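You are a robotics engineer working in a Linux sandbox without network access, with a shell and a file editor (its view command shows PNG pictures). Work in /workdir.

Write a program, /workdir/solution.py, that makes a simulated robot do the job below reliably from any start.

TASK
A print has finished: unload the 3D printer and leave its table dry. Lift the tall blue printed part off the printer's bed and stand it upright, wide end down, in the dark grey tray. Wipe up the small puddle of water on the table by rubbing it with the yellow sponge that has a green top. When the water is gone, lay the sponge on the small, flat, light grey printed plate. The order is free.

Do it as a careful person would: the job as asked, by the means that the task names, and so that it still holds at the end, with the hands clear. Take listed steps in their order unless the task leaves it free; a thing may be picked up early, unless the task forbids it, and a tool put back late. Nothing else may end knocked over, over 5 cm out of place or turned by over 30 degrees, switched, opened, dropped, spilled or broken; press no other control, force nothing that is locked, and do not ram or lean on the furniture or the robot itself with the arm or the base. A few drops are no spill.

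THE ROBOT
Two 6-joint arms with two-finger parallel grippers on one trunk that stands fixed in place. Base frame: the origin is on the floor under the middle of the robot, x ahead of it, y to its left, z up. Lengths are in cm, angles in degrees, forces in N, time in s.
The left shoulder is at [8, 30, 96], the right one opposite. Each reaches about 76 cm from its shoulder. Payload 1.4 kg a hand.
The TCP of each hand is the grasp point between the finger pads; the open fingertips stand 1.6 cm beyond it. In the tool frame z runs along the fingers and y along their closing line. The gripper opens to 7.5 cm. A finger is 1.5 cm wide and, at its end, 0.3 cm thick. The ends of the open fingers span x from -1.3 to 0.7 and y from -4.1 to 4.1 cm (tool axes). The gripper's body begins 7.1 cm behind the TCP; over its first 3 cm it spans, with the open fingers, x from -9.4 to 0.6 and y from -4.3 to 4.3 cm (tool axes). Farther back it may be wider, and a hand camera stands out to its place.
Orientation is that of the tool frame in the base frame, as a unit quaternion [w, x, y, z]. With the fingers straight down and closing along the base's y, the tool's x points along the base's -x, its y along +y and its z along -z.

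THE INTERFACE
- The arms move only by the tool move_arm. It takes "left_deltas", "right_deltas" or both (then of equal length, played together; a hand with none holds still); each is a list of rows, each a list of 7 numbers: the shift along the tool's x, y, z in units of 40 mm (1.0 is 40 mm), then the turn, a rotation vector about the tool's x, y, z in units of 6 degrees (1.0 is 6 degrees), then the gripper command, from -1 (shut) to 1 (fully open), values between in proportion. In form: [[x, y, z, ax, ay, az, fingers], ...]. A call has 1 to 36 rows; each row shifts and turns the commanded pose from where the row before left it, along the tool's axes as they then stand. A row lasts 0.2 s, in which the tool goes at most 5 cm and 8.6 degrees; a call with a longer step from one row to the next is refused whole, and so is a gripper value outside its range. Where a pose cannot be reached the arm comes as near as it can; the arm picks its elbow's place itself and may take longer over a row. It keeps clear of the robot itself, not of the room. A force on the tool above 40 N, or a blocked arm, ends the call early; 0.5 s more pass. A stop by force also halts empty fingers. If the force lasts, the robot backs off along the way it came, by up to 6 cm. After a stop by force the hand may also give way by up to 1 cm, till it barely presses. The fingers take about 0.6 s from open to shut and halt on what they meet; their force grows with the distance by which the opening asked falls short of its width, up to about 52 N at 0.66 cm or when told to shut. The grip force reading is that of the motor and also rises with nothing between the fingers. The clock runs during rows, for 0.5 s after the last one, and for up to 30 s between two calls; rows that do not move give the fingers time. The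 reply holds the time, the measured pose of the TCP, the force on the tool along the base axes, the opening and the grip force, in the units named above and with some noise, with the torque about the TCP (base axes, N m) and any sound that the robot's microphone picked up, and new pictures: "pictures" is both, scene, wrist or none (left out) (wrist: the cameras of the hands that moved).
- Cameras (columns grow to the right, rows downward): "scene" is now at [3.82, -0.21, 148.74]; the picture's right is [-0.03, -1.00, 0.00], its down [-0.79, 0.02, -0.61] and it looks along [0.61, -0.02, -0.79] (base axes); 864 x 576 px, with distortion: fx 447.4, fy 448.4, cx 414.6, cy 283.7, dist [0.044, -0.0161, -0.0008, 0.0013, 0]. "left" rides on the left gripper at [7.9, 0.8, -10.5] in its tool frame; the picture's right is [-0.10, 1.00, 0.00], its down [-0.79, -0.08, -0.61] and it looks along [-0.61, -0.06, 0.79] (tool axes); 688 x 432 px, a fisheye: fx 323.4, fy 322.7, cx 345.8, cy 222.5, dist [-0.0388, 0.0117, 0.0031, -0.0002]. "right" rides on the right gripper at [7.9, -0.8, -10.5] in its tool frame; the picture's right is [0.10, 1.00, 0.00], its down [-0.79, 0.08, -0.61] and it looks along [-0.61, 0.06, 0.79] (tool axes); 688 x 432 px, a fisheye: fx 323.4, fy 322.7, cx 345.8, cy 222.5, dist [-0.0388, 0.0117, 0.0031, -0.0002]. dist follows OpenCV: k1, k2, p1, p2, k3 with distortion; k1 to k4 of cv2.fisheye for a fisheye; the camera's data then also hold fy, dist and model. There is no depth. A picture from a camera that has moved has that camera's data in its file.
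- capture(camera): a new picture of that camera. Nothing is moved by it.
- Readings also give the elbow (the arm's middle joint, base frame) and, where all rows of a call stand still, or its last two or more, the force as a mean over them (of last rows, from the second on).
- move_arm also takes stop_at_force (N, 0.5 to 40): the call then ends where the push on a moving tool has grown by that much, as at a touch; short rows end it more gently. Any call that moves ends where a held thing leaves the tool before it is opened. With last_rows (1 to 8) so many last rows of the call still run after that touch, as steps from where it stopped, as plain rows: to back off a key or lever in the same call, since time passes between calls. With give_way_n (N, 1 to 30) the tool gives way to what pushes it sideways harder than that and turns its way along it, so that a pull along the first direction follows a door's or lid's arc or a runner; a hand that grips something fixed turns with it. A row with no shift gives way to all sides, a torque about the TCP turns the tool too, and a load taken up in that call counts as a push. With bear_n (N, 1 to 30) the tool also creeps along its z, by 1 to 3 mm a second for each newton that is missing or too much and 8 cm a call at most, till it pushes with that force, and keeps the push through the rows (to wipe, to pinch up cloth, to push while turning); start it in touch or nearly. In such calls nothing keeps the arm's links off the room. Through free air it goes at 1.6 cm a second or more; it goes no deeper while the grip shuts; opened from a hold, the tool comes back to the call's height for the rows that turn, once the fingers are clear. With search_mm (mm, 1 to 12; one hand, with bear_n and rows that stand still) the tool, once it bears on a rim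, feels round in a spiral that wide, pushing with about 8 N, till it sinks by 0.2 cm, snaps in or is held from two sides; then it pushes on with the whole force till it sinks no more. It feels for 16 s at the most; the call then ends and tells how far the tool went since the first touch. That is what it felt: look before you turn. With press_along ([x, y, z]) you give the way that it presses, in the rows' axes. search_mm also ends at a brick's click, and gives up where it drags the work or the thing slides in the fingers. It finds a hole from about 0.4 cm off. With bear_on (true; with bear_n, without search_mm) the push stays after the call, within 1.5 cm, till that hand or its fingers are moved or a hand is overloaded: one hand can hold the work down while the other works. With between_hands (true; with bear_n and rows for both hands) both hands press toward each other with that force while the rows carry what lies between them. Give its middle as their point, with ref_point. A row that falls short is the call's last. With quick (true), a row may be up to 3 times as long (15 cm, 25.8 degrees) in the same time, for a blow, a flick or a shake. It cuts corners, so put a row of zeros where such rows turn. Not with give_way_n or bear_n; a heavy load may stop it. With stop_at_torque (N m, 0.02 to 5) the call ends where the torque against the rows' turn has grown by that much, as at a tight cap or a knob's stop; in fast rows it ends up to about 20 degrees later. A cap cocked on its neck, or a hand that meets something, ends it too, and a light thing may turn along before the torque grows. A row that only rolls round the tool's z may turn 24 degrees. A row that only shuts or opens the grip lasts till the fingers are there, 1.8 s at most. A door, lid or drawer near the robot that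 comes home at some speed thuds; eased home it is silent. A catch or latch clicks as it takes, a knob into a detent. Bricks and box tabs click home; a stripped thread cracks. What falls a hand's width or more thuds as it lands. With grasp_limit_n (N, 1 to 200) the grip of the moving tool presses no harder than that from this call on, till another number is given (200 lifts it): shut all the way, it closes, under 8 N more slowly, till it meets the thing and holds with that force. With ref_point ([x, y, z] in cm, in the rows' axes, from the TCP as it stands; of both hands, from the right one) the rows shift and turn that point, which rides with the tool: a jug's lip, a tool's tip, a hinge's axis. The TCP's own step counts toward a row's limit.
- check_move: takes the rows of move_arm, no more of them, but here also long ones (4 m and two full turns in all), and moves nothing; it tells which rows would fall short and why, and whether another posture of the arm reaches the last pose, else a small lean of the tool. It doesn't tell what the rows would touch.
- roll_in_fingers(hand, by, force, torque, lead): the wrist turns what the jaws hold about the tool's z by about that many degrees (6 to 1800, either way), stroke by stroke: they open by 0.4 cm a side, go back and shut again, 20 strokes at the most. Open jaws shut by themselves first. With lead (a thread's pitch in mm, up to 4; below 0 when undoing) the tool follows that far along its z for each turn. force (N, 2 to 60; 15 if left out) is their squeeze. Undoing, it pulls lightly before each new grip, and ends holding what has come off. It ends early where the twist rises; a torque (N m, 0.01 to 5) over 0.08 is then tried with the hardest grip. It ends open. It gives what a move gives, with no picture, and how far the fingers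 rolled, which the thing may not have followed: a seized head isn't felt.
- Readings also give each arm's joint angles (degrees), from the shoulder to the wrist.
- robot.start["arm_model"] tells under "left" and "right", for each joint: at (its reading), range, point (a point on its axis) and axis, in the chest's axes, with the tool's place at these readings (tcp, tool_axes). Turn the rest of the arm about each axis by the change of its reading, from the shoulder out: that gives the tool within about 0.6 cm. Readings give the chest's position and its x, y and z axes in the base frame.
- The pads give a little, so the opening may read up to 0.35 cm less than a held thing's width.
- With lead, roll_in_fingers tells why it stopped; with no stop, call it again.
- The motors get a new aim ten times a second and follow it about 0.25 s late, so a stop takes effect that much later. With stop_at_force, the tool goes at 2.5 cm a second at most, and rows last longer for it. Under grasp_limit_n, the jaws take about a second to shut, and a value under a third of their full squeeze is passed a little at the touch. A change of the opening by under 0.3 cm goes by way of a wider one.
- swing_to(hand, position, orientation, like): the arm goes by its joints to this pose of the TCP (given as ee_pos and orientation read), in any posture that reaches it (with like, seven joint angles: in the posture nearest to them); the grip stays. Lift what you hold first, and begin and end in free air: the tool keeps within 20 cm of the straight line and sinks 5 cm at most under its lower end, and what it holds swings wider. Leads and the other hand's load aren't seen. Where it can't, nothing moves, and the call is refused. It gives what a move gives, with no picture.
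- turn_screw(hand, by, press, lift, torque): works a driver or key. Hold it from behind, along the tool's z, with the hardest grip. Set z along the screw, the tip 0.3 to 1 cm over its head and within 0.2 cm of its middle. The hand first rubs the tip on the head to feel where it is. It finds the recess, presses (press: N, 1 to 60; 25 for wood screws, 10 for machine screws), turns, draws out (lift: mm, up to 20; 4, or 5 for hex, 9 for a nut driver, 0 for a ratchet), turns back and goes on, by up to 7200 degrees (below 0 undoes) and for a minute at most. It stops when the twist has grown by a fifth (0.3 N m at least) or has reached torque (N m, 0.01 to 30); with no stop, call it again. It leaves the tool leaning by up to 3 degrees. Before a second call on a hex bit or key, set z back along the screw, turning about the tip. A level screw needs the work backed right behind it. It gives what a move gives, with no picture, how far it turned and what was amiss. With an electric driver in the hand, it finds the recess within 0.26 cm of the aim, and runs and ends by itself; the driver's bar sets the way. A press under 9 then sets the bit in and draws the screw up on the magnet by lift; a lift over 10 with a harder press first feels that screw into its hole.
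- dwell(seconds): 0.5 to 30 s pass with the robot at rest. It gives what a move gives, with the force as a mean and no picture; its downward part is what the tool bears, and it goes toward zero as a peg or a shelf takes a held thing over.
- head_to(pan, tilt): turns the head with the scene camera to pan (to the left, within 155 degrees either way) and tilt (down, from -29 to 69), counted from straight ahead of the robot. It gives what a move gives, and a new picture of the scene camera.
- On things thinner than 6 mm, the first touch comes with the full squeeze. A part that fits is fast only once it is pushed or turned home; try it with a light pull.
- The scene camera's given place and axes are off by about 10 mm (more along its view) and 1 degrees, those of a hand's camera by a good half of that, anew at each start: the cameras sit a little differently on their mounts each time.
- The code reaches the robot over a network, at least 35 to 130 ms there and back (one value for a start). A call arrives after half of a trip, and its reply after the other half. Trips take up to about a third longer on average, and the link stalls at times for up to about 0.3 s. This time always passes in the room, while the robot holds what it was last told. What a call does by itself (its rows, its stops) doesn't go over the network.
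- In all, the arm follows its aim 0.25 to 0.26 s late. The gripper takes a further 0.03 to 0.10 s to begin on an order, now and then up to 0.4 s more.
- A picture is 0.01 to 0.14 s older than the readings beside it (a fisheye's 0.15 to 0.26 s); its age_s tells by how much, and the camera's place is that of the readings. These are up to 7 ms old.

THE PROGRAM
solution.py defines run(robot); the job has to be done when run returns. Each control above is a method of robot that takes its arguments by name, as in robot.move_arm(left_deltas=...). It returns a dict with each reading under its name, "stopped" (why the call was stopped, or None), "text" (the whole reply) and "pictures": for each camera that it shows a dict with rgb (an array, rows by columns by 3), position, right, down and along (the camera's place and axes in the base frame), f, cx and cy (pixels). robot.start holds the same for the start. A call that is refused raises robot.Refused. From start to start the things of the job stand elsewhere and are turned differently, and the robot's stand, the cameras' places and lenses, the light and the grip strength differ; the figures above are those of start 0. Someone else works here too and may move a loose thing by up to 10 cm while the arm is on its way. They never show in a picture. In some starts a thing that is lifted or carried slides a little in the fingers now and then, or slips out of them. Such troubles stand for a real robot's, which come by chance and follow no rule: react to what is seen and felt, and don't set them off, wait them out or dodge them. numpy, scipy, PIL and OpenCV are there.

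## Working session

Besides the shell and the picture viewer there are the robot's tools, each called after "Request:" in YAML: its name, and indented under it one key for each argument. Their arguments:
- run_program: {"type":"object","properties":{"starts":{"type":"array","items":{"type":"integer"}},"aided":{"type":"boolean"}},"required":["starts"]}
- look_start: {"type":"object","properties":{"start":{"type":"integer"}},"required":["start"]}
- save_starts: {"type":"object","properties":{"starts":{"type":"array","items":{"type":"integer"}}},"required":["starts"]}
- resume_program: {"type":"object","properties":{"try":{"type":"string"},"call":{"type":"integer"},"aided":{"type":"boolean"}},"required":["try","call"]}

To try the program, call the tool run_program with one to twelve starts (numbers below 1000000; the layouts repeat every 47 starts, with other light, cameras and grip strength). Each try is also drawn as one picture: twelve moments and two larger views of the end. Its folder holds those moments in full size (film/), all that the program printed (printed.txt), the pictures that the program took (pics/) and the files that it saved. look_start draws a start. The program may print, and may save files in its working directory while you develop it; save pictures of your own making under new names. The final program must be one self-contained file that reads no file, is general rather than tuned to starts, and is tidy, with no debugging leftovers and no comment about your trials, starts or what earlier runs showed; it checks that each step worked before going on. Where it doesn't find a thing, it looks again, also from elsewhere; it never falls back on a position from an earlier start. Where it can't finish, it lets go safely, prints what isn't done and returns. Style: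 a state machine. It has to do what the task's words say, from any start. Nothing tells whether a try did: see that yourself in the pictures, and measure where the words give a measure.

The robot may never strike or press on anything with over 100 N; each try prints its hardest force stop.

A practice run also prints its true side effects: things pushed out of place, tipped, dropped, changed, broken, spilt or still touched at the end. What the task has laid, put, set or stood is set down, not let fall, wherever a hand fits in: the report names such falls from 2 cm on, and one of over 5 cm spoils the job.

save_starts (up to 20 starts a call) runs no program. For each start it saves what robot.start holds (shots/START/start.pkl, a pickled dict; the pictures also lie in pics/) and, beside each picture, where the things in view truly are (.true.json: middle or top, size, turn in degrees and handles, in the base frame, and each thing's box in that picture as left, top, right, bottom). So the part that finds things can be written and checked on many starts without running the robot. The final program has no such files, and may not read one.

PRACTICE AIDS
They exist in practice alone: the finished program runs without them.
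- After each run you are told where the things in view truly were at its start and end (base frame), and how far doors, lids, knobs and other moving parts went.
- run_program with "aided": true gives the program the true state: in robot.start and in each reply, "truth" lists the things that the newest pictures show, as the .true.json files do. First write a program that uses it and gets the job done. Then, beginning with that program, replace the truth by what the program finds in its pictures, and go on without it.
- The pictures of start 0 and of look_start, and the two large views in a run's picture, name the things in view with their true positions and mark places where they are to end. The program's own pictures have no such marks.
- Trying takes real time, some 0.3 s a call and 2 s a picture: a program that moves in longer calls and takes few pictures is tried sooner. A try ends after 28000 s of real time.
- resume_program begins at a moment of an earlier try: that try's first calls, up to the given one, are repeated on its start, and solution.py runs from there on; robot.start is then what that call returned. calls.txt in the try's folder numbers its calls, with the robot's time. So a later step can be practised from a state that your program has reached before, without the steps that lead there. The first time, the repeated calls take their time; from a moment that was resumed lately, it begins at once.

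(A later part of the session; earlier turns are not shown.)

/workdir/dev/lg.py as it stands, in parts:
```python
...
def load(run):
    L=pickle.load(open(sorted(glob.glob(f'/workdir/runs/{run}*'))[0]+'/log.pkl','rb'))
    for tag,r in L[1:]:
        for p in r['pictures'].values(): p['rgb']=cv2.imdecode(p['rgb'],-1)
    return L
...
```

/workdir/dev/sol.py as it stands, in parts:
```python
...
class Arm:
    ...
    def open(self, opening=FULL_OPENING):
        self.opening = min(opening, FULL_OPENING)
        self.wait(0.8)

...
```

```bash
cd /workdir/dev; cat p2_robot.py
```

```text
# ---------------------------------------------------------------- the robot

class Arm:
    """Moves are made from the measured pose, because the soft joints rest a little off their aim."""

    def __init__(self, robot, side):
        self.robot, self.side = robot, side
        self.outward = 1 if side == "left" else -1
        self.root = np.array([6.0, 30.0 * self.outward, 96.0])
        self.opening = FULL_OPENING
        self.camera_correction = NO_STEP
        self.height_error = 0.0     # how much too high the readings are, as found at the last grip
        self.lean_error = 0.0       # and how much too level
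        self.read(robot.start)

    def read(self, reply):
        w, x, y, z = reply[f"{self.side}_orientation"]
        self.pose = Pose(np.array(reply[f"{self.side}_ee_pos"], float), Rotation.from_quat([x, y, z, w]).as_matrix())
        self.width = reply[f"{self.side}_width"]
        self.elbow = np.array(reply[f"{self.side}_elbow"], float)

    @property
    def heading(self):
        return bearing(self.pose.axes[:, 1]) - 90

    @property
    def holding(self):
        return self.opening == 0 and self.width > 1.2

    def heading_to(self, point):
        return bearing(point - self.root)

    def links(self, pose):
        """The way out along the arm's plane, the shoulder, the forearm's end and the wrist."""
        wrist = pose.place(WRIST)
        out = towards(self.heading_to(wrist))
        link = unit(out * (pose.axes[:, 2] @ out) + UP * pose.axes[2, 2])
        return out, self.root + 2 * out, wrist - WRIST_LINK * link, wrist

    def spare_reach(self, pose):
        _, shoulder, end, _ = self.links(pose)
        return UPPER_ARM + FOREARM - np.linalg.norm(end - shoulder)

    def within_reach(self, pose):
        _, shoulder, end, _ = self.links(pose)
        return pose.shifted(min(self.spare_reach(pose), 0.0) * unit(end - shoulder))

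    def raised(self, rise):
        """The tool's pose after a turn at the shoulder alone, which asks for no more reach."""
        out, shoulder, _, _ = self.links(self.pose)
        pitch = turn(np.cross(out, UP) * np.degrees(rise / flat_distance(self.pose.at, shoulder)))
        return Pose(shoulder + pitch @ (self.pose.at - shoulder), pitch @ self.pose.axes)

    def leeway(self, pose):
        """How far a pose lies inside the arm's limits, with five degrees of a joint counted as 1 cm."""
        out, shoulder, end, wrist = self.links(pose)
        span = np.linalg.norm(end - shoulder)
        rise, link_rise = (bearing([v @ out, v[2]]) for v in (end - shoulder, wrist - end))
        droop = arccos((FOREARM ** 2 + span ** 2 - UPPER_ARM ** 2) / (2 * FOREARM * span))
        bend = wrap(rise - droop - link_rise)
        roll = arccos(pose.axes[:, 0] @ np.cross(np.cross(UP, out), unit(wrist - end)))
        return min(UPPER_ARM + FOREARM - span, span - 14, (bend + 74) / 5, (101 - bend) / 5, (110 - roll) / 5)

    def hand_balls(self, pose):
        """Balls that cover the hand from the wrist to the roots of the fingers."""
        _, _, end, wrist = self.links(pose)
        palm = pose.place([[-4.4, y, -10.0] for y in (-4.5, 0.0, 4.5)])
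        middles = [*palm, (palm[1] + wrist) / 2, wrist, (wrist + end) / 2, end]
        return [(middle, 5.0) for middle in middles] + [(middle, 3.0) for middle in pose.place(HAND_CAMERA)]

    def balls(self):
        _, shoulder, end, _ = self.links(self.pose)
        middles = [*np.linspace(end, self.elbow, 9), *np.linspace(self.elbow, shoulder, 9)]
        return self.hand_balls(self.pose) + [(middle, 5.0) for middle in middles]

    def freedom(self, pose, part):
        """The leeway at a pose, or the hand's distance from the tall part where that is less."""
        if not part:
            return self.leeway(pose)
        stem = part.place(np.linspace(0, PART.size[2], 8)[:, None] * UP)
        gaps = [np.linalg.norm(stem - middle, axis=1).min() - radius for middle, radius in self.hand_balls(pose)]
        return min(self.leeway(pose), min(gaps) - STEM_RADIUS)

    def stand_off(self, pose, way):
        """The pose shifted by the whole way, or by as much of it as is in reach."""
        poses = [pose.shifted(share * way) for share in (1.0, 0.85, 0.7, 0.55)]
        return next((p for p in poses if self.leeway(p) > 0.3), poses[-1])

    def fingers(self):
        """The two fingers as convex pieces in tool axes."""
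        return [np.array([[x, side * (self.width / 2 + y), z]
                          for back, thickness, z in ((-1.3, 0.35, 1.6), (-9.4, 2.7, -7.0))
                          for x in (back, 0.7) for y in (0, thickness)]) for side in (-1, 1)]

    def play(self, steps, **options):
        grip = 2 * self.opening / FULL_OPENING - 1
        rows = [[*map(float, step[:3] / ROW_SHIFT), *map(float, step[3:] / ROW_TURN), grip] for step in steps]
        for first in range(0, len(rows), ROWS_PER_CALL):
            reply = self.robot.move_arm(**{f"{self.side}_deltas": rows[first:first + ROWS_PER_CALL]}, **options)
            self.read(reply)
            if reply["stopped"]:
                raise StepFailed(f"the {self.side} arm stopped: {reply['stopped']}")
        return reply

    def wait(self, seconds, **options):
        return self.play(np.zeros((round(seconds / ROW_TIME), 6)), **options)

    def move(self, *poses, speed=FAST):
        """Goes through the poses. A nearly straight arm sways, and is given time to come to rest."""
        steps = []
        for here, there in zip((self.pose, *poses), poses):
            shift, spin = there.at - here.at, rotvec(here.axes.T @ there.axes)
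            count = int(max(np.linalg.norm(shift), np.linalg.norm(spin) / 2.2) / (speed * ROW_TIME)) + 1
            steps += [np.r_[shift @ here.axes @ turn(spin * k / count), spin] / count for k in range(count)]
        self.play(steps)
        if self.spare_reach(self.pose) < NEARLY_STRAIGHT:
            self.wait(1.2)

    def shift(self, *ways, speed=STEADY):
        self.move(*(self.pose.shifted(by) for by in np.cumsum(ways, axis=0)), speed=speed)

    def error(self, pose):
        """How far the tool is from a pose, with six degrees counted as 1 cm."""
        return max(np.linalg.norm(pose.at - self.pose.at), np.linalg.norm(rotvec(pose.axes.T @ self.pose.axes)) / 6)

    def reach(self, pose, speed=STEADY, tolerance=0.35):
        """Moves to a pose and takes out what the joints' sag leaves."""
        self.move(pose, speed=speed)
        pose = self.within_reach(pose)
        for _ in range(3):
            if self.error(pose) < tolerance:
                break
            self.move(pose, speed=min(speed, SLOW))
        if self.error(pose) > tolerance + 1.5:
            raise StepFailed(f"the {self.side} hand did not get to its place")

    def rise_to(self, z):
        if self.pose.at[2] < z - 1:
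            self.shift(UP * (z - self.pose.at[2]))

    def go_aside(self, x, y, heading, lean):
        """To a place at travelling height on the arm's own side."""
        place = Pose(np.array([x, y * self.outward, TRAVEL_Z]), tool_axes(heading * self.outward, lean))
        if np.linalg.norm(place.at - self.pose.at) > 4:
            self.rise_to(TRAVEL_Z - 1)
            self.move(place)

    def withdraw(self):
        """Draws the open fingers back from a thing; a level hand rises first, to lift its camera."""
        ahead = towards(self.heading)
        if self.pose.axes[2, 2] < -0.6:
            self.shift(-7 * self.pose.axes[:, 2])
        else:
            rise = 3 * UP if self.pose.at[2] < BED_Z + 7 else 0 * UP
            self.shift(rise - 3 * ahead, rise - 8 * ahead)
            self.go_aside(34, 33, 0, 40)

    def touch_down(self, goal):
        """Sinks in short steps till the hand stays behind them; returns how far above the goal that is.

        A longer first step takes up the joints' friction, which would feel like a touch.
        """
        self.reach(goal.shifted(HOVER * UP), SLOW, 0.6)
        self.shift(-HOVER / 2 * UP, speed=SLOW)
        heights = [self.pose.at[2]]
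        while self.holding and len(heights) < 20 and heights[-1] > goal.at[2] - 3.0:
            self.shift(-SINK_STEP * UP, speed=SLOW)
            heights.append(self.pose.at[2])
            lags = [steps * SINK_STEP - (heights[-1 - steps] - heights[-1]) for steps in range(min(len(heights), 5))]
            if max(lags) > (0.75 if heights[-1] < goal.at[2] + 1.2 else 1.3):
                return heights[-1] - goal.at[2]
        raise StepFailed(f"the {self.side} hand did not feel its load touch down")

    def shut(self, force):
        self.opening = 0
        self.wait(1.6, grasp_limit_n=force)

    def open(self, opening=FULL_OPENING):
        self.opening = min(opening, FULL_OPENING)
        self.wait(0.8)

    def let_go(self):
        """Opens by stages, so that the thing settles between the fingers."""
        self.open(self.width + 1.0)
        self.open()

    def look(self):
        view = View(self.wait(ROW_TIME, pictures="wrist")["pictures"][self.side], self.camera_correction)
        view.hide(view.silhouette([np.vstack(self.fingers())] if self.holding else self.fingers(), self.pose), 5)
        return view

    def calibrate(self):
        """Finds the hand camera's true place from the fingertips, seen against the light table."""
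        lightness = -np.inf
        for count, (x, y) in enumerate(((30, 30), (29, 40), (33, 22), (36, 36), (30, 48))):
            self.go_aside(x, y, 0, 12)
            view = self.look()
            lightness = np.maximum(lightness, view.lightness)
            correction = camera_correction(view, self.pose, lightness) if count else None
            if correction:
                self.camera_correction = correction
                return


class Head:
    """The head camera. Its given pose is corrected by things that a hand has measured as well."""

    def __init__(self, robot, arms):
        self.robot, self.arms = robot, arms
        self.sightings = {}
        self.correction = NO_STEP

    def look(self, angles=HEAD_ANGLES[0]):
        reply = self.robot.head_to(pan=angles[0], tilt=angles[1])
        return View(reply["pictures"]["scene"], self.correction)

    def hide_arms(self, view):
        for arm in self.arms:
            view.hide_balls(arm.balls())
            view.hide(view.silhouette(arm.fingers(), arm.pose), 6)

    def learn(self, shape, view, seen, measured):
        """Turns and shifts the camera so that what it has seen lies where the hand has measured it."""
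        seen, measured = seen.place(shape.middle), measured.place(shape.middle)
        self.sightings[shape] = unit(view.pose.local(seen)), view.given.local(measured)

        def misfit(x):
            gaps = [np.cross(ray, Pose.step(x).local(point)) / 0.4 for ray, point in self.sightings.values()]
            return np.r_[np.ravel(gaps), x / [0.8, 0.8, 1.2, 0.8, 0.8, 0.8]]

        self.correction = Pose.step(least_squares(misfit, np.zeros(6)).x)
        view.pose = view.given @ self.correction
```

```bash
cd /workdir/dev; sed -n 1,290p p3_job.py
```

```text
# ---------------------------------------------------------------- choosing poses

def choose(candidates, merit):
    return max(candidates, key=merit)


def lean_of(up):
    """The tool's lean at which this direction in tool axes points up."""
    return float(np.degrees(np.arctan2(-up[0], -up[2])))


def hand_pose(held, at, heading, lean):
    """The tool's pose that brings the middle of a held thing's underside to a point."""
    axes = tool_axes(heading, lean)
    return Pose(at - axes @ held.at, axes)


def placing(arm, held, at, heading, lean):
    """The same pose as the arm reads it, with the errors that were found at the grip."""
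    return hand_pose(held, at + arm.height_error * UP, heading, lean + arm.lean_error)


def rests_on(thing, support, shape, margin):
    offset = np.abs(support.local(thing.at)[:2])
    return bool(np.all(offset < np.array(shape.size[:2]) / 2 - margin)) and thing.tilt < 20


def plan_part_grip(arm, part):
    """The steepest grip on the stem that leaves some reach to spare: a steep hand keeps its camera high."""
    point = part.place(PART_GRIP_HEIGHT * UP)
    heading = arm.heading_to(point)

    def gripping(lean, short):
        return Pose(point - short * towards(heading), tool_axes(heading, lean))

    def merit(choice):
        lean, short = choice
        leeway = arm.leeway(gripping(*choice))
        return 20 * min(leeway, LEAST_SPARE) + 0.15 * min(leeway, 2.4) - 0.03 * lean - 0.4 * short ** 2

    return gripping(*choose(product(range(*PART_GRIP_LEAN), np.arange(0, 3.5, 0.15)), merit))


def plan_set_down(arm, held, things):
    """A pose that stands the part in the tray while the low hand camera clears the rim and the table.

    The hand comes from the left of the head's line of sight, so that the head sees the part's foot.
    """
    tray = things[TRAY]
    ahead = towards(arm.heading_to(tray.at))
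    edges = np.vstack([pose.place(shape.edges()) for shape, pose in things.items() if shape is not PART])

    def setting(along, across, twist, tip):
        spot = tray.place([along, across, TRAY_FLOOR + PART.size[0] / 2 * np.sin(np.radians(tip))])
        heading = arm.heading_to(spot) + twist
        return spot - CREEP * towards(heading), heading, lean_of(held.axes[:, 2]) - tip

    def merit(choice):
        along, across, twist, tip = choice
        camera = hand_pose(held, *setting(*choice)).shifted(CREEP / 2 * ahead).place(HAND_CAMERA)
        gap = min(cdist(camera, edges).min(), camera[:, 2].min() - TABLE_Z - TRAY_FLOOR) - HAND_CAMERA_RADIUS
        leeway = arm.leeway(placing(arm, held, *setting(*choice)).shifted(HOVER * UP))
        nearer = (tray.axes[:, 0] @ ahead) * along <= 0
        return (min(gap, 1.8) + min(gap, 0.7) + 2 * min(leeway, 1.5) - 0.04 * tip - 0.003 * abs(twist + 10)
                - 0.02 * max(twist, 0) - (0.07 if nearer else 0.3) * abs(along) - 1.2 * abs(across))

    choices = product((0, -1.5, 1.5, -3, 3), (0, -1, 1), range(-30, 11, 10), range(0, 16, 3))
    return placing(arm, held, *setting(*choose(choices, merit)))


def plan_sponge_grip(arm, sponge, goals):
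    """A grip across the sponge, leaning as far as it takes to reach the places where it has to go."""

    def gripping(lean, flip, roll):
        point = sponge.place([0, 0, SPONGE_GRIP_HEIGHT + 0.03 * abs(roll)])
        return Pose(point, turn(roll * sponge.axes[:, 0]) @ tool_axes(sponge.yaw + flip, lean))

    def merit(choice):
        lean, _, roll = choice
        grip = gripping(*choice)
        poses = [grip, grip.shifted(-7 * grip.axes[:, 2])]
        poses += [Pose(at_height(goal, TABLE_Z + 9), tool_axes(arm.heading_to(goal), lean)) for goal in goals]
        return min(*map(arm.leeway, poses), 1.5) - 0.04 * abs(lean - 32) - 0.06 * abs(roll)

    return gripping(*choose(product(range(24, 47, 2), (0, 180), range(-15, 16, 3)), merit))


def plan_tip(arm, sponge):
    """A pose beside the upper half of the green side of a sponge on its edge, and the push from there."""
    push = -sponge.axes[:, 2]
    beside = sponge.place(SPONGE.middle) + 2.8 * UP - 4.5 * push
    poses = [Pose(beside, tool_axes(bearing(push) + side, lean)) for side in (-90, 90) for lean in (10, 20, 30, 40)]
    return choose(poses, lambda p: min(arm.leeway(p), arm.leeway(p.shifted(7.5 * push)), 2.0)), 7.5 * push


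def plan_wipe(arm, held, table, water, part):
    """The hand's path: down on the dry table beside the water, across it, then to and fro."""
    middle, lean = water.mean(axis=0), lean_of(held.axes[:, 2])
    footprint = SPONGE.edges(1.5) * [1, 1, 0]

    def room(at, heading):
        return min(table.at(table.room, Pose.upright(at, heading).place(footprint)).min(),
                   arm.freedom(hand_pose(held, at, heading, lean), part))

    def beside(heading, side):
        way = towards(heading + side)
        return middle + way * (((water - middle) @ way).max() + (footprint @ towards(side)).max() + 1.0)

    def merit(choice):
        twist, side = choice
        heading = arm.heading_to(middle) + twist
        rooms = [room(at, heading) for at in np.linspace(beside(heading, side), middle, 3)]
        return min(*rooms, 2.5) - 0.01 * abs(twist) + 0.3 * abs(np.sin(np.radians(side)))

    twist, side = choose(product((0, -15, 15, -30, 30), range(0, 360, 45)), merit)
    heading = arm.heading_to(middle) + twist
    strokes = [-5.0 * towards(side)] + [np.array([x, y, 0]) for x in (0, -2.2, 2.2, 0) for y in (-4.8, 4.8)]
    path = [beside(heading, side)]
    for stroke in strokes:
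        ends = [middle + share * turn(UP * heading) @ stroke for share in (1.0, 0.8, 0.6, 0.4)]
        path.append(next((end for end in ends if room(end, heading) > 0.3), middle))
    return [placing(arm, held, at, heading, lean) for at in path]


def plan_lay(arm, held, plate, part):
    """A pose that lays the sponge on the plate, as nearly along it as the arm allows."""
    spot = plate.place([0, 0, PLATE.size[2]])

    def laying(skew):
        heading = plate.yaw + skew
        return hand_pose(held, spot - CREEP * towards(heading), heading, lean_of(held.axes[:, 2]))

    def merit(skew):
        pose = laying(skew)
        return min(arm.freedom(pose, part), arm.leeway(pose.shifted(HOVER * UP)), 1.2) - 0.02 * abs(wrap(skew, 180))

    return laying(choose(range(-180, 180, 6), merit))


def plan_lookouts(arm, goal, part):
    """Poses near a goal from which the hand camera sees past the sponge, the freest first."""
    side = goal.axes[:, 1]
    back = np.cross(UP, side)
    poses = [goal.shifted(way) for way in (HOVER * UP + 3 * back + 9 * side, HOVER * UP + 3 * back - 9 * side,
                                           11 * UP + 5 * back)]
    return sorted((p for p in poses if arm.freedom(p, part) > 0.3), key=lambda p: -arm.freedom(p, part))


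def plan_put_down(arm, held, table, part):
    """A pose that sets a held thing on a dry spot of the table, where a steep hand can grip it again."""
    lean = lean_of(held.axes[:, 2])
    water = table.water(PUDDLE_AREA)

    def putting(spot, lean):
        return placing(arm, held, spot, arm.heading_to(spot), lean)

    def merit(spot):
        pose = putting(spot, low_lean)
        room = table.at(table.room, [spot, *pose.place(HAND_CAMERA)]) - [5, 2, 2]
        dry = np.inf if water is None else cdist([spot], water).min() - 10
        reach = min(arm.freedom(pose, part), arm.leeway(putting(spot, min(lean, PART_GRIP_LEAN[0]))))
        return min(*room, dry, reach, 3.0) - 0.03 * flat_distance(spot, arm.pose.at)

    low_lean = min(lean, max(lean - 15, 85))
    return putting(choose(grid((38, 62, -44, 44), TABLE_Z, 4).reshape(-1, 3), merit), low_lean)


# ---------------------------------------------------------------- the job

class State(Enum):
    PREPARE = auto()
    SURVEY = auto()
    APPROACH_PART = auto()
    GRASP_PART = auto()
    FETCH_PART = auto()
    LIFT_PART = auto()
    SET_PART = auto()
    TIP_SPONGE = auto()
    GRASP_SPONGE = auto()
    CHECK_WATER = auto()
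    WIPE = auto()
    LAY_SPONGE = auto()
    RECOVER = auto()
    PUT_DOWN = auto()
    FINISHED = auto()


class Job:
    """Each state has a method of its name, which returns the next state or raises StepFailed."""

    def __init__(self, robot):
        self.robot = robot
        self.left, self.right = self.arms = Arm(robot, "left"), Arm(robot, "right")
        self.head = Head(robot, self.arms)
        self.visits = Counter()
        self.things = {}        # shape -> pose, as last seen
        self.obstacle = None    # the tall part's last known pose, which the right arm keeps clear of
        self.target = None      # the part's pose as the hand that goes for it has measured it
        self.origin = None      # where that hand has gripped the part, till the part is clear of that place
        self.held = None        # the pose in tool axes of what is being carried
        self.view = None        # the last picture of the whole table, and its map
        self.table = None
        self.puddle = None      # where the water was first seen
        self.water = None       # the points that were wet at the last look
        self.undone = ["nothing has been done"]

    def run(self):
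        state = State.PREPARE
        while state is not State.FINISHED:
            self.visits[state] += 1
            try:
                state = getattr(self, state.name.lower())()
            except (StepFailed, self.robot.Refused) as trouble:
                print(f"{state.name} failed: {trouble}")
                state = State.RECOVER if self.visits[State.RECOVER] < SETBACKS + 2 * ATTEMPTS else State.FINISHED
        print("Not done: " + "; ".join(self.undone) + "." if self.undone else "The job is done.")

    def may_try(self, state):
        return self.visits[state] < ATTEMPTS and self.visits[State.RECOVER] < SETBACKS

    # -------- seeing

    def look_round(self, wanted):
        """Finds the things and the water; turns the head to look again while something wanted is missing."""
        plate, self.things = self.things.get(PLATE), {}
        for angles in HEAD_ANGLES:
            view = self.head.look(angles)
            self.head.hide_arms(view)
            found = self.find_things(view, plate)
            table = TableMap(view, found)
            self.things = {**found, **self.things}
            self.obstacle = self.things.get(PART, self.obstacle)
            if angles == HEAD_ANGLES[0] or self.puddle is None:
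                self.view, self.table = view, table
                self.water = table.water(PUDDLE_AREA) if self.puddle is None else table.water(DROP_AREA, self.puddle)
            if self.puddle is None and self.water is not None:
                self.puddle = self.water.mean(axis=0)
            if self.puddle is not None and all(shape in self.things for shape in wanted):
                return

    def find_things(self, view, last_plate):
        """A plate that the sponge covers keeps the place where it was last seen."""
        part = find_part(view)
        sponge = None if self.right.holding else find_sponge(view)
        for shape, pose in ((PART, part), (SPONGE, sponge)):
            if pose:
                view.hide(view.silhouette(shape.pieces, pose), 2)
        tray, plate = find_flat(view, TRAY), find_flat(view, PLATE)
        if sponge and not plate and last_plate and flat_distance(sponge.at, last_plate.at) < 8:
            plate = last_plate
        if sponge and plate and flat_distance(sponge.at, plate.at) < 5:
            middle = sponge.place(SPONGE.middle)
            sponge = sponge.shifted(view.on_level(view.project(middle), middle[2] + PLATE.size[2]) - middle)
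        return {shape: pose for shape, pose in zip((PART, SPONGE, TRAY, PLATE), (part, sponge, tray, plate)) if pose}

    def feel_and_see(self, arm, shape):
        """Checks that the thing is still in the hand, and measures how it lies there.

        Returns the picture, and whether it showed the thing clearly.
        """
        if not arm.holding:
            raise StepFailed(f"the {shape.name} is not in the hand")
        view = arm.look()
        pose = measure_held(view, shape, arm.pose, self.held)
        if pose:
            self.held = arm.pose.inverse() @ pose
        return view, pose is not None

    # -------- states

    def prepare(self):
        for arm in self.arms:
            arm.calibrate()
        return State.SURVEY

    def survey(self):
        """With the hands out of the way, sees what is left to do."""
        for arm in self.arms:
            arm.go_aside(21, 56, 60, 20)
        self.look_round((PART, TRAY, SPONGE, PLATE))
        part, tray, sponge, plate = (self.things.get(shape) for shape in (PART, TRAY, SPONGE, PLATE))
        standing = part and tray and not on_bed(part) and rests_on(part, tray, TRAY, 2.5)
        laid = sponge and plate and rests_on(sponge, plate, PLATE, 1.5)
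        checks = {"the blue part does not stand in the tray": standing,
                  "the water was not found": self.puddle is not None,
                  "the table is still wet": self.water is None,
                  "the sponge does not lie on the plate": laid}
        self.undone = [fault for fault, good in checks.items() if not good]
```

```bash
cd /workdir/dev; sed -n 290,553p p3_job.py; cat t29.py chk.py
```

```text
        self.undone = [fault for fault, good in checks.items() if not good]
        if not standing and part and tray and self.may_try(State.APPROACH_PART):
            return State.APPROACH_PART
        to_wipe = self.water is not None and self.may_try(State.WIPE)
        if sponge and (to_wipe or (plate and not laid)):
            step = State.TIP_SPONGE if sponge.tilt > 45 else State.GRASP_SPONGE
            if self.may_try(step):
                return step
        return State.FINISHED

    def approach_part(self):
        """Closes in on the stem by stages, measuring it anew at each."""
        arm, part = self.left, self.things[PART]
        arm.go_aside(34, 33, 0, 40)
        distances = [17.0, 8.0, 3.0]
        for _ in range(7):
            grip = plan_part_grip(arm, part)
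            heading = arm.heading_to(grip.at)
            stage = grip.shifted(-distances[0] * towards(heading))
            if distances[0] > 10:
                arm.reach(Pose(stage.at, tool_axes(heading, min(lean_of(grip.axes[2]), 88))), FAST, 1.5)
            else:
                arm.reach(stage, SLOW, 0.6)
            seen = measure_part(arm.look(), part)
            if not seen:
                raise StepFailed("the hand camera does not see the blue part")
            expected, part = part, levelled(seen, arm.pose)
            if np.linalg.norm(part.at - expected.at) < 0.7 + distances[0] / 4:
                distances.pop(0)
            if not distances:
                self.target = part
                return State.GRASP_PART
        raise StepFailed("the hand did not get in line with the blue part")

    def grasp_part(self):
        """Shuts the fingers once the hand camera shows the stem between them."""
        arm, part = self.left, self.target
        goal = plan_part_grip(arm, part)
        for _ in range(7):
            arm.reach(goal, GENTLE, 0.5)
            seen = measure_part(arm.look(), part)
            if not seen:    # the bed's edge hides the part from a hand that is too low
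                goal = arm.raised(part.at[2] + PART_GRIP_HEIGHT + 1.5 - arm.pose.at[2])
                continue
            self.target = part = levelled(seen, arm.pose)
            hand = Pose.upright(arm.pose.at, arm.heading)
            depth, aside, above = hand.local(part.place(PART_GRIP_HEIGHT * UP))
            goal = plan_part_grip(arm, part)
            at_limit = hand.local(goal.at)[0] < 0.25
            if depth < GRIP_DEPTH[0] or (depth > GRIP_DEPTH[1] and not at_limit):
                continue
            if abs(aside) < 0.6 and abs(above) < 0.8:
                break
            goal = arm.raised(above).shifted(aside * hand.axes[:, 1])
        else:
            raise StepFailed("the hand did not get round the blue part")
        if depth > GRIP_DEPTH[1] and self.visits[State.FETCH_PART] < 2:
            return State.FETCH_PART
        self.held = arm.pose.inverse() @ seen
        arm.height_error = part.at[2] - self.things[PART].at[2]
        arm.lean_error = lean_of(arm.pose.axes[2]) - lean_of(self.held.axes[:, 2])
        arm.shut(PART_GRIP_FORCE)
        if not 2.3 < arm.width < 3.8:
            arm.open()
            raise StepFailed("the fingers did not close on the stem")
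        self.origin = arm.pose
        return State.LIFT_PART

    def fetch_part(self):
        """Slides a part at the end of the arm's reach a little nearer; lower down the fingers reach farther."""
        arm = self.left
        back = -towards(arm.heading)
        arm.reach(arm.raised(self.target.at[2] + PART_FETCH_HEIGHT - arm.pose.at[2]), GENTLE, 0.6)
        arm.shut(PINCH_FORCE)
        if arm.holding:
            arm.shift(1.8 * back + 0.3 * UP, speed=GENTLE / 2)
        arm.let_go()
        arm.shift(1.5 * back + UP, 1.5 * back + 2 * UP, speed=GENTLE)
        return State.GRASP_PART

    def lift_part(self):
        """Lifts the part clear of the bed's clips, and sees that it is, before drawing it out of the printer."""
        arm = self.left
        for height in PART_LIFT + np.array([2.0, 3.5, 5.0]):
            arm.move(arm.raised(self.origin.at[2] + height - arm.pose.at[2]), speed=SLOW)
            _, seen = self.feel_and_see(arm, PART)
            if seen and (arm.pose @ self.held).at[2] > self.target.at[2] + PART_LIFT:
                break
        else:
            print("The blue part was not seen to come up.")
            return State.PUT_DOWN
        if on_bed(self.things[PART]):
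            back = -towards(arm.heading)
            arm.shift(1.5 * back + UP, speed=1.0 if arm.spare_reach(arm.pose) < NEARLY_STRAIGHT else SLOW)
            way = back * (DRAW_OUT - flat_distance(arm.pose.at, self.origin.at))
            arm.shift(0.3 * way + UP, 0.7 * way, speed=SLOW)
        self.origin = None
        return State.SET_PART

    def set_part(self):
        """Carries the part low till it hangs over the tray as that lies now, and lowers it till it stands."""
        arm = self.left
        for _ in range(5):
            self.feel_and_see(arm, PART)
            self.see_tray()
            goal = plan_set_down(arm, self.held, self.things)
            above = goal.shifted(HOVER * UP)
            if np.linalg.norm(above.at - arm.pose.at) < 3.5:
                break
            if arm.pose.at[2] > above.at[2] + 3:
                arm.shift(UP * (above.at[2] + 1 - arm.pose.at[2]))
            arm.reach(above, tolerance=1.0)
        else:
            raise StepFailed("the part did not get over the tray")
        if arm.touch_down(goal) > 1.6:
            arm.shift(HOVER * UP)
            raise StepFailed("the part came to rest above the tray's floor")
        self.obstacle = Pose.upright(at_height((arm.pose @ self.held).at, TABLE_Z + TRAY_FLOOR))
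        arm.let_go()
        arm.withdraw()
        return State.SURVEY

    def see_tray(self):
        """Finds the tray relative to the foot of the part in the hand."""
        for angles in HEAD_ANGLES:
            view = self.head.look(angles)
            part = (self.left.pose @ self.held).shifted(-self.left.height_error * UP)
            foot = find_foot(view, part)
            if foot:
                self.head.learn(FOOT, view, foot, part)
            self.head.hide_arms(view)
            view.hide(view.silhouette(PART.pieces, part), 3)
            tray = find_flat(view, TRAY, self.things[TRAY])
            if tray:
                self.things[TRAY] = tray
                return
            self.left.shift(8 * towards(self.left.heading + 135))
        raise StepFailed("the tray is not in sight")

    def tip_sponge(self):
        """Pushes a sponge that stands on its edge over, so that it lies with the green side up."""
        arm = self.right
        start, push = plan_tip(arm, self.things[SPONGE])
        arm.move(arm.stand_off(start, 7 * UP))
        arm.open(0.5)
        arm.reach(start, SLOW, 0.6)
        arm.shift(push, speed=SLOW)
        arm.shift(6 * UP)
        arm.open()
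        return State.SURVEY

    def grasp_sponge(self):
        """Lines the fingers up over the sponge before they sink: one that brushes it would tip it up."""
        arm, sponge = self.right, self.things[SPONGE]
        goals = [self.things[PLATE].at] if PLATE in self.things else []
        if self.water is not None:
            goals.append(self.puddle + 2 * towards(arm.heading_to(self.puddle)))
        grip, distance = plan_sponge_grip(arm, sponge, goals), 12.0
        for _ in range(9):
            arm.reach(arm.stand_off(grip, -distance * grip.axes[:, 2]),
                      *((FAST, 1.5) if distance > 10 else (SLOW, 0.3)))
            sponge = measure_flat(arm.look(), SPONGE, sponge, arm.pose)
            if not sponge:
                raise StepFailed("the hand camera does not see the sponge")
            grip = plan_sponge_grip(arm, sponge, goals)
            miss = np.abs(grip.local(arm.pose.at)[:2])
            if distance < 10 and miss[0] < 1.2 and miss[1] < 0.25 and arm.error(Pose(arm.pose.at, grip.axes)) < 1:
                break
            distance = 5.0 if miss.max() < 4 else 12.0
        else:
            raise StepFailed("the hand did not get over the sponge")
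        first_seen = self.things[SPONGE]
        if flat_distance(sponge.at, first_seen.at) < 3.5:
            self.head.learn(SPONGE, self.view, first_seen, Pose(at_height(sponge.at, first_seen.at[2]), sponge.axes))
        for distance in (4.2, 3.4, 2.4, 0.0):
            arm.reach(grip.shifted(-distance * grip.axes[:, 2]), SLOW, 0.35)
        held = arm.pose.inverse() @ sponge
        self.held = Pose(held.at * [1, 0, 1], tool_axes(0, lean_of(held.axes[:, 2])).T)
        arm.height_error = sponge.at[2] - first_seen.at[2]
        arm.shut(SPONGE_GRIP_FORCE)
        if arm.width < SPONGE_HOLD_WIDTH and self.may_try(State.GRASP_SPONGE):
            arm.open()
            raise StepFailed("the fingers have no good hold of the sponge")
        arm.shift(-6 * arm.pose.axes[:, 2])
        self.feel_and_see(arm, SPONGE)
        return State.CHECK_WATER

    def check_water(self):
        arm = self.right
        arm.go_aside(43, 42, 15, lean_of(self.held.axes[:, 2]))
        self.feel_and_see(arm, SPONGE)
        self.look_round((PLATE,))
        if arm.width < SPONGE_HOLD_WIDTH and self.may_try(State.PUT_DOWN):
            return State.PUT_DOWN
        if self.water is not None and self.may_try(State.WIPE):
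            return State.WIPE
        return State.LAY_SPONGE

    def wipe(self):
        arm = self.right
        path = plan_wipe(arm, self.held, self.table, self.water, self.obstacle)
        arm.move(arm.stand_off(path[0].shifted(HOVER * UP), 3 * UP))
        arm.touch_down(path[0])
        arm.shift(*np.diff([pose.at for pose in path], axis=0), speed=6.0)
        arm.shift(HOVER * UP)
        return State.CHECK_WATER

    def lay_sponge(self):
        """Measures the plate with the hand camera, past the sponge, and lowers the sponge on to it."""
        arm, plate, part = self.right, self.things.get(PLATE), self.obstacle
        if not plate:
            raise StepFailed("the plate is not in sight")
        seen = None
        for lookout in plan_lookouts(arm, plan_lay(arm, self.held, plate, part), part):
            arm.reach(lookout, FAST, 1.5)
            view, _ = self.feel_and_see(arm, SPONGE)
            view.hide(view.silhouette(SPONGE.pieces, arm.pose @ self.held), 12)
            view.balance(plate.at)
            seen = measure_flat(view, PLATE, plate.shifted(arm.height_error * UP), arm.pose)
            if seen:
                break
        if not (seen and flat_distance(seen.at, plate.at) < 3.2) and self.visits[State.LAY_SPONGE] < 3:
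            raise StepFailed("the hand camera does not show the plate where the head has seen it")
        goal = plan_lay(arm, self.held, seen or plate.shifted(arm.height_error * UP), part)
        arm.move(goal.shifted(HOVER * UP), speed=STEADY)
        arm.touch_down(goal)
        arm.shift(SINK_STEP * UP, speed=SLOW)
        arm.let_go()
        arm.withdraw()
        return State.SURVEY

    def recover(self):
        """Takes up the work again with what is still in a hand; clears an empty hand away."""
        for arm in self.arms:
            arm.wait(1.2)   # fingers that have lost their load take this long to shut
        carrying = State.LIFT_PART if self.origin else State.SET_PART
        for arm, last_step, first_step in ((self.left, carrying, carrying),
                                           (self.right, State.LAY_SPONGE, State.CHECK_WATER)):
            if arm.holding and self.may_try(last_step):
                return first_step
            if arm.holding and self.visits[State.PUT_DOWN] < ATTEMPTS:
                return State.PUT_DOWN
        for arm in self.arms:
            if arm.pose.at[0] > 26:
                arm.open()
                arm.withdraw()
        return State.SURVEY

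    def put_down(self):
        """Sets the thing in the hand back, or on a free spot of the table, to grip it anew or to give up on it."""
        if self.left.holding:
            arm, goal = self.left, self.origin or plan_put_down(self.left, self.held, self.table, None)
        else:
            arm, goal = self.right, plan_put_down(self.right, self.held, self.table, self.obstacle)
        arm.rise_to(goal.at[2] + HOVER)
        arm.move(goal.shifted(HOVER * UP), speed=STEADY)
        arm.touch_down(goal)
        arm.let_go()
        arm.withdraw()
        return State.SURVEY


def run(robot):
    Job(robot).run()
import sys,glob,json,os,cv2,numpy as np
from sol import *
from PIL import Image
def view(f):
    j=json.load(open(f[:-4]+'.json'));j['rgb']=np.array(Image.open(f).convert('RGB'));return View(j)
def scenes(run):
    d=sorted(glob.glob(f'/workdir/runs/{run}*'))[0]
    return [f for f in sorted(glob.glob(d+'/pics/*scene.png')) if not os.path.basename(f).startswith('000')]
class J: 
    class right: holding=False
def things(v): return Job.find_things(J,v,None)
if __name__=='__main__':
    ims=[]
    for arg in sys.argv[1:]:
        run,k=arg.split(':');f=scenes(run)[int(k)];v=view(f);th=things(v);T=TableMap(v,th)
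        print(f,{s.name:p.at.round(1) for s,p in th.items()});w=T.water(0.5);print('water',None if w is None else (w.mean(0),len(w)*CELL**2))
        a=np.array(Image.open(f).convert('RGB'))[190:400,330:640]
        sl=(slice(50,210),slice(100,330));fl=lambda m:cv2.resize(m[sl][::-1,::-1],(460,320),interpolation=cv2.INTER_NEAREST)
        g=lambda m:np.dstack([np.clip(m,0,255).astype('uint8')]*3)
        ims.append(np.hstack([cv2.resize(a,(472,320)),fl(g(128+700*v.sample(v.blueness,T.points))),fl(g(T.wetness*200+40*(T.room>0)))]))
    Image.fromarray(np.vstack(ims)).save('z.jpg',quality=88)
"""first and last head pictures of runs, from above, round the work area"""
import sys,glob,json,os,cv2,numpy as np
from sol import *
from PIL import Image
def view(f):
    j=json.load(open(f[:-4]+'.json'));j['rgb']=np.array(Image.open(f).convert('RGB'));return View(j)
rows=[]
for d in sum((sorted(glob.glob(f'/workdir/runs/{a}*')) for a in sys.argv[1:]),[]):
    fs=sorted(glob.glob(d+'/pics/*scene.png'));ims=[]
    fs=[f for f in fs if not os.path.basename(f).startswith('000')]
    for f,(x0,y0,x1,y1) in ((fs[0],(400,190,600,350)),(fs[-1],(400,190,600,350)),(fs[-1],(240,170,540,410))):
        a=np.array(Image.open(f).convert('RGB'))[y0:y1,x0:x1].astype(float)
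        if x0==400:
            m=np.median(a.reshape(-1,3),0);a=np.clip((a/m-1)*420+150,0,255)
        ims.append(cv2.resize(a.astype('uint8'),(275,220),interpolation=cv2.INTER_CUBIC))
    r=np.hstack(ims).copy();cv2.putText(r,os.path.basename(d),(4,16),0,.55,(255,0,0),2);rows.append(r)
if len(rows)%2: rows.append(rows[0]*0)
Image.fromarray(np.vstack([np.hstack(rows[i:i+2]) for i in range(0,len(rows),2)])).save('z.jpg',quality=90)
```

```bash
cd /workdir; ls shots | wc -l; ls shots/2001 shots/2001/pics; cat shots/2001/pics/000_scene.true.json | head -c 2500; echo; ls runs | tail -30; ls runs/023_774174* runs/023_774174*/pics | head -50
```

```text
66
shots/2001:
pics
start.pkl

shots/2001/pics:
000_left.json
000_left.png
000_left.true.json
000_right.json
000_right.png
000_right.true.json
000_scene.json
000_scene.png
000_scene.true.json
{"time_s": 0.0, "things": [{"name": "blue printed part", "centre": [76.0, 33.9, 105.8], "size": [6.3, 6.3, 13.8], "yaw": -90.0, "tilt": 0, "foot_top_z": [98.9, 112.7], "box": [155, 108, 216, 184]}, {"name": "finished parts tray", "centre": [56.6, 12.7, 91.4], "size": [20.0, 13.0, 2.8], "yaw": 132.0, "tilt": 0, "foot_top_z": [90.0, 92.8], "box": [250, 208, 362, 297]}, {"name": "sponge", "centre": [49.7, -31.1, 91.6], "corners": [[53.3, -35.1, 91.7], [52.1, -26.3, 92.9], [46.1, -27.0, 91.7], [47.3, -35.9, 90.3]], "top_z": 93.2, "box": [489, 225, 545, 265]}, {"name": "grey printed plate", "centre": [41.6, -7.9, 90.7], "size": [11.0, 7.5, 1.4], "yaw": 85.0, "tilt": 0, "foot_top_z": [90.0, 91.4], "box": [386, 275, 447, 315]}, {"name": "hex key", "centre": [60.0, 44.0, 90.2], "size": [9.5, 3.6, 0.5], "yaw": -78.0, "tilt": 0, "foot_top_z": [90.0, 90.5], "handles": [[58.3, 44.6, 90.2]], "box": [170, 248, 183, 263]}, {"name": "bed cleaner spray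 trigger", "centre": [60.5, -56.7, 108.0], "handles": [[60.1, -57.2, 107.5]], "moves": "turns", "axis": [0.87, -0.5, 0.0], "pivot": [60.7, -56.3, 110.3], "now": -0.0, "shut_open": [0.0, 20.0], "box": [635, 123, 648, 144]}, {"name": "bed cleaner spray", "centre": [62.0, -54.0, 101.2], "size": [9.9, 5.2, 22.5], "yaw": 60.0, "tilt": 0, "foot_top_z": [90.0, 112.5], "box": [567, 102, 665, 206]}, {"name": "pliers", "centre": [42.2, 69.9, 90.8], "size": [17.3, 4.0, 1.6], "yaw": -90.0, "tilt": 1, "foot_top_z": [89.8, 91.7], "handles": [[43.0, 73.9, 90.7]], "box": [-42, 342, 30, 372]}, {"name": "scrap tub", "centre": [63.0, -27.0, 93.5], "size": [9.4, 9.2, 7.0], "yaw": -90.0, "tilt": 0, "foot_top_z": [90.0, 97.0], "box": [462, 174, 505, 223]}, {"name": "heat key", "centre": [70.4, 9.3, 103.0], "handles": [[70.0, 9.3, 103.0]], "moves": "slides", "axis": [1.0, 0.0, 0.0], "now": -0.0, "shut_open": [0.0, 0.3], "box": [305, 158, 316, 166]}, {"name": "print key", "centre": [70.4, 9.3, 106.1], "handles": [[70.0, 9.3, 106.1]], "moves": "slides", "axis": [1.0, 0.0, 0.0], "now": -0.0, "shut_open": [0.0, 0.3], "box": [300, 144, 312, 153]}]}
018_start45
018_start46
019_start47
019_start48
019_start49
019_start50
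019_start52
020_start47
020_start48
020_start53
020_start54
021_start55
021_start56
021_start57
021_start59
021_start60
023_start126803
023_start132381
023_start22809
023_start236614
023_start256075
023_start355011
023_start406060
023_start489463
023_start644957
023_start658831
023_start774174
023_start832709
024_start406060
024_start489463ls: cannot access 'runs/023_774174*': No such file or directory
ls: cannot access 'runs/023_774174*/pics': No such file or directory
```

```bash
cd /workdir/dev; python3 t29.py 023_774174:0 023_406060:0 023_406060:-1
```

```text
Traceback (most recent call last):
  File "/workdir/dev/t29.py", line 15, in <module>
    run,k=arg.split(':');f=scenes(run)[int(k)];v=view(f);th=things(v);T=TableMap(v,th)
                           ~~~~~~^^^^^
  File "/workdir/dev/t29.py", line 7, in scenes
    d=sorted(glob.glob(f'/workdir/runs/{run}*'))[0]
      ~~~~~~~~~~~~~~~~~~~~~~~~~~~~~~~~~~~~~~~~~~^^^
IndexError: list index out of range
```

View /workdir/dev/z.jpg

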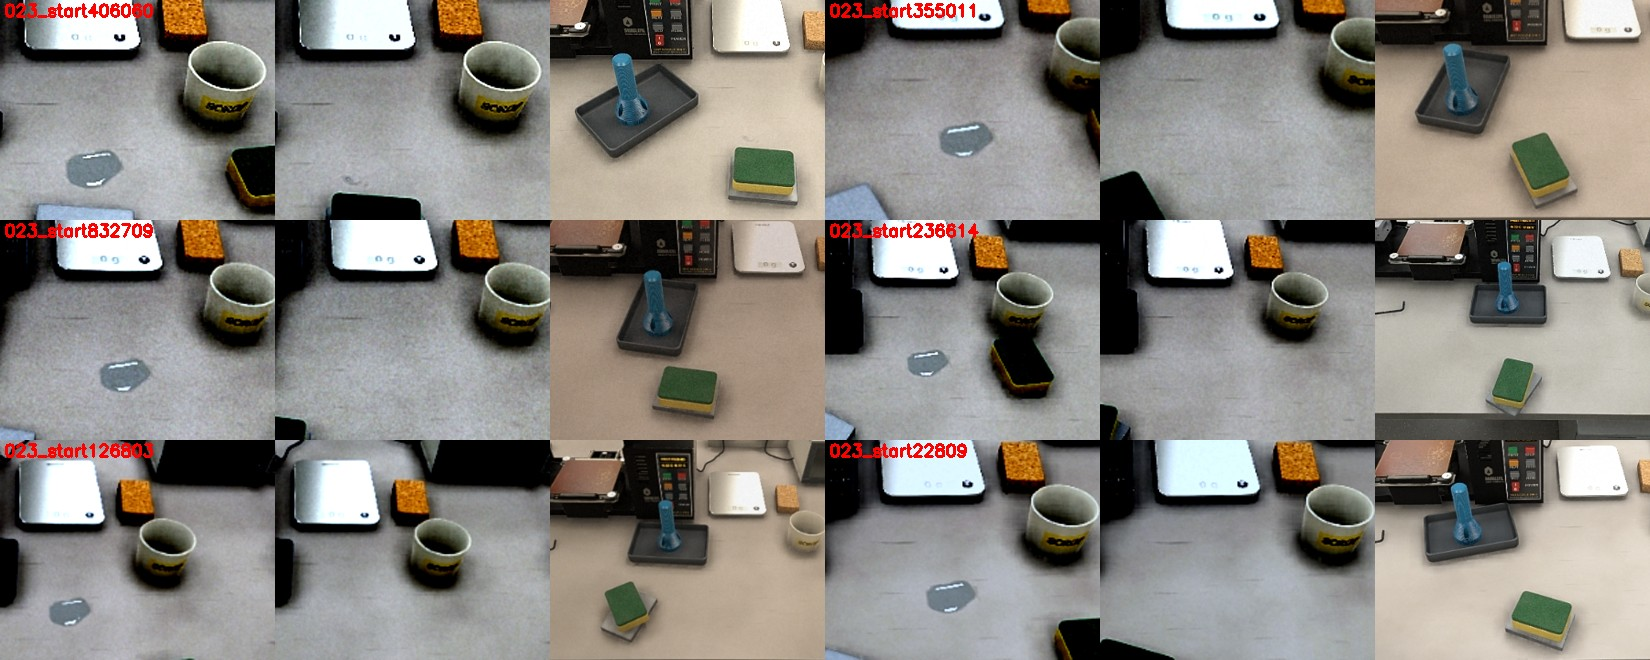

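```bash
cd /workdir/dev; python3 t29.py 023_start774174:0 023_start406060:0 023_start406060:-1
```

```text
/workdir/runs/023_start774174/pics/016_scene.png {'blue part': array([82.2, 28.6, 98.9]), 'sponge': array([ 44.6, -21. ,  90. ]), 'tray': array([64.7,  3.2, 90. ]), 'plate': array([42. , -0.7, 90. ])}
water (array([ 57.75 , -13.875,  90.   ]), 0.75)
/workdir/runs/023_start406060/pics/012_scene.png {'blue part': array([78.2, 35.9, 98.9]), 'sponge': array([ 50.9, -31.2,  90. ]), 'tray': array([58. , 13.9, 90. ]), 'plate': array([42.4, -7.3, 90. ])}
water (array([53.24296537, -9.26352814, 90.        ]), 28.875)
/workdir/runs/023_start406060/pics/330_scene.png {'blue part': array([57.8, 15.2, 90. ]), 'sponge': array([42.9, -9.4, 90. ]), 'tray': array([58. , 13.9, 90. ])}
water None
```

View /workdir/dev/z.jpg

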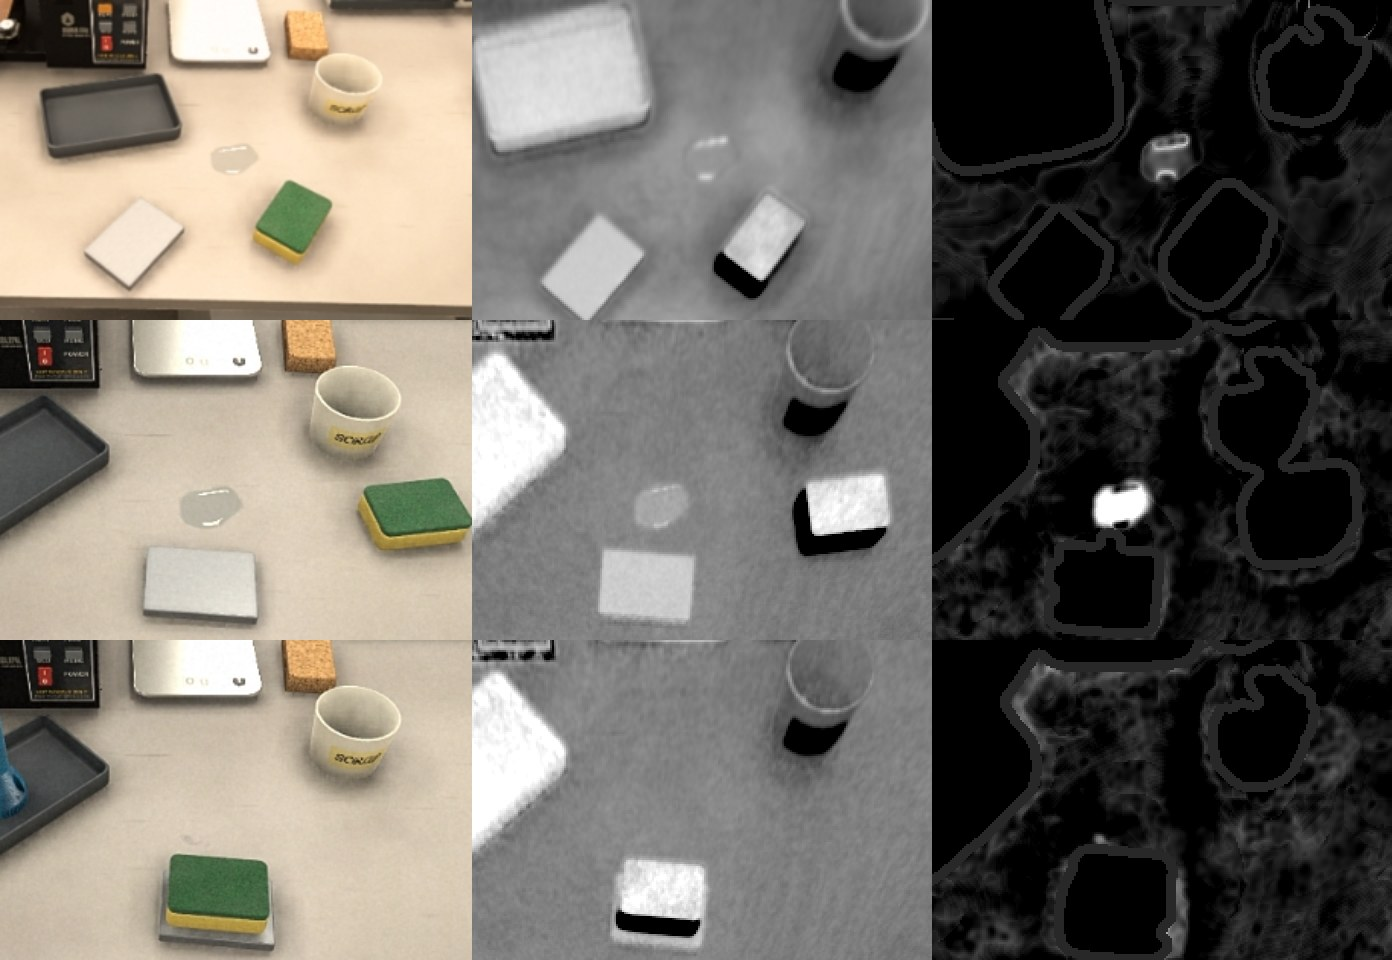

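Request:
save_starts:
  starts: [3001,3002,3003,3004,3005,3006,3007,3008,3009,3010,3011,3012,3013,3014,3015,3016,3017,3018,3020,3021]

```text
shots/3001: start.pkl, pics/000_scene.true.json, pics/000_right.true.json, pics/000_left.true.json
shots/3002: start.pkl, pics/000_scene.true.json, pics/000_right.true.json, pics/000_left.true.json
shots/3003: start.pkl, pics/000_scene.true.json, pics/000_right.true.json, pics/000_left.true.json
shots/3004: start.pkl, pics/000_scene.true.json, pics/000_right.true.json, pics/000_left.true.json
shots/3005: start.pkl, pics/000_scene.true.json, pics/000_right.true.json, pics/000_left.true.json
shots/3006: start.pkl, pics/000_scene.true.json, pics/000_right.true.json, pics/000_left.true.json
shots/3007: start.pkl, pics/000_scene.true.json, pics/000_right.true.json, pics/000_left.true.json
shots/3008: start.pkl, pics/000_scene.true.json, pics/000_right.true.json, pics/000_left.true.json
shots/3009: start.pkl, pics/000_scene.true.json, pics/000_right.true.json, pics/000_left.true.json
shots/3010: start.pkl, pics/000_scene.true.json, pics/000_right.true.json, pics/000_left.true.json
shots/3011: start.pkl, pics/000_scene.true.json, pics/000_right.true.json, pics/000_left.true.json
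shots/3012: start.pkl, pics/000_scene.true.json, pics/000_right.true.json, pics/000_left.true.json
shots/3013: start.pkl, pics/000_scene.true.json, pics/000_right.true.json, pics/000_left.true.json
shots/3014: start.pkl, pics/000_scene.true.json, pics/000_right.true.json, pics/000_left.true.json
shots/3015: start.pkl, pics/000_scene.true.json, pics/000_right.true.json, pics/000_left.true.json
shots/3016: start.pkl, pics/000_scene.true.json, pics/000_right.true.json, pics/000_left.true.json
shots/3017: start.pkl, pics/000_scene.true.json, pics/000_right.true.json, pics/000_left.true.json
shots/3018: start.pkl, pics/000_scene.true.json, pics/000_right.true.json, pics/000_left.true.json
shots/3020: start.pkl, pics/000_scene.true.json, pics/000_right.true.json, pics/000_left.true.json
shots/3021: start.pkl, pics/000_scene.true.json, pics/000_right.true.json, pics/000_left.true.json
```

```bash
cd /workdir; python3 - <<'E'
import json,glob
names=set()
for f in glob.glob('shots/*/pics/000_scene.true.json'):
    for t in json.load(open(f))['things']: names.add(t['name'])
print(names)
print([n for n in range(3001,3200) if n%47==11])
E
```

```text
{'blue printed part', 'scrap tub', 'printed test cube', 'bed cleaner spray', 'grey printed plate', 'bed key', 'hex key', 'printed gear', 'print key', 'pliers', 'bed cleaner spray trigger', 'printer power switch', 'stop key', 'heat key', 'home key', 'feed key', 'sponge', 'finished parts tray'}
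[3019, 3066, 3113, 3160]
```

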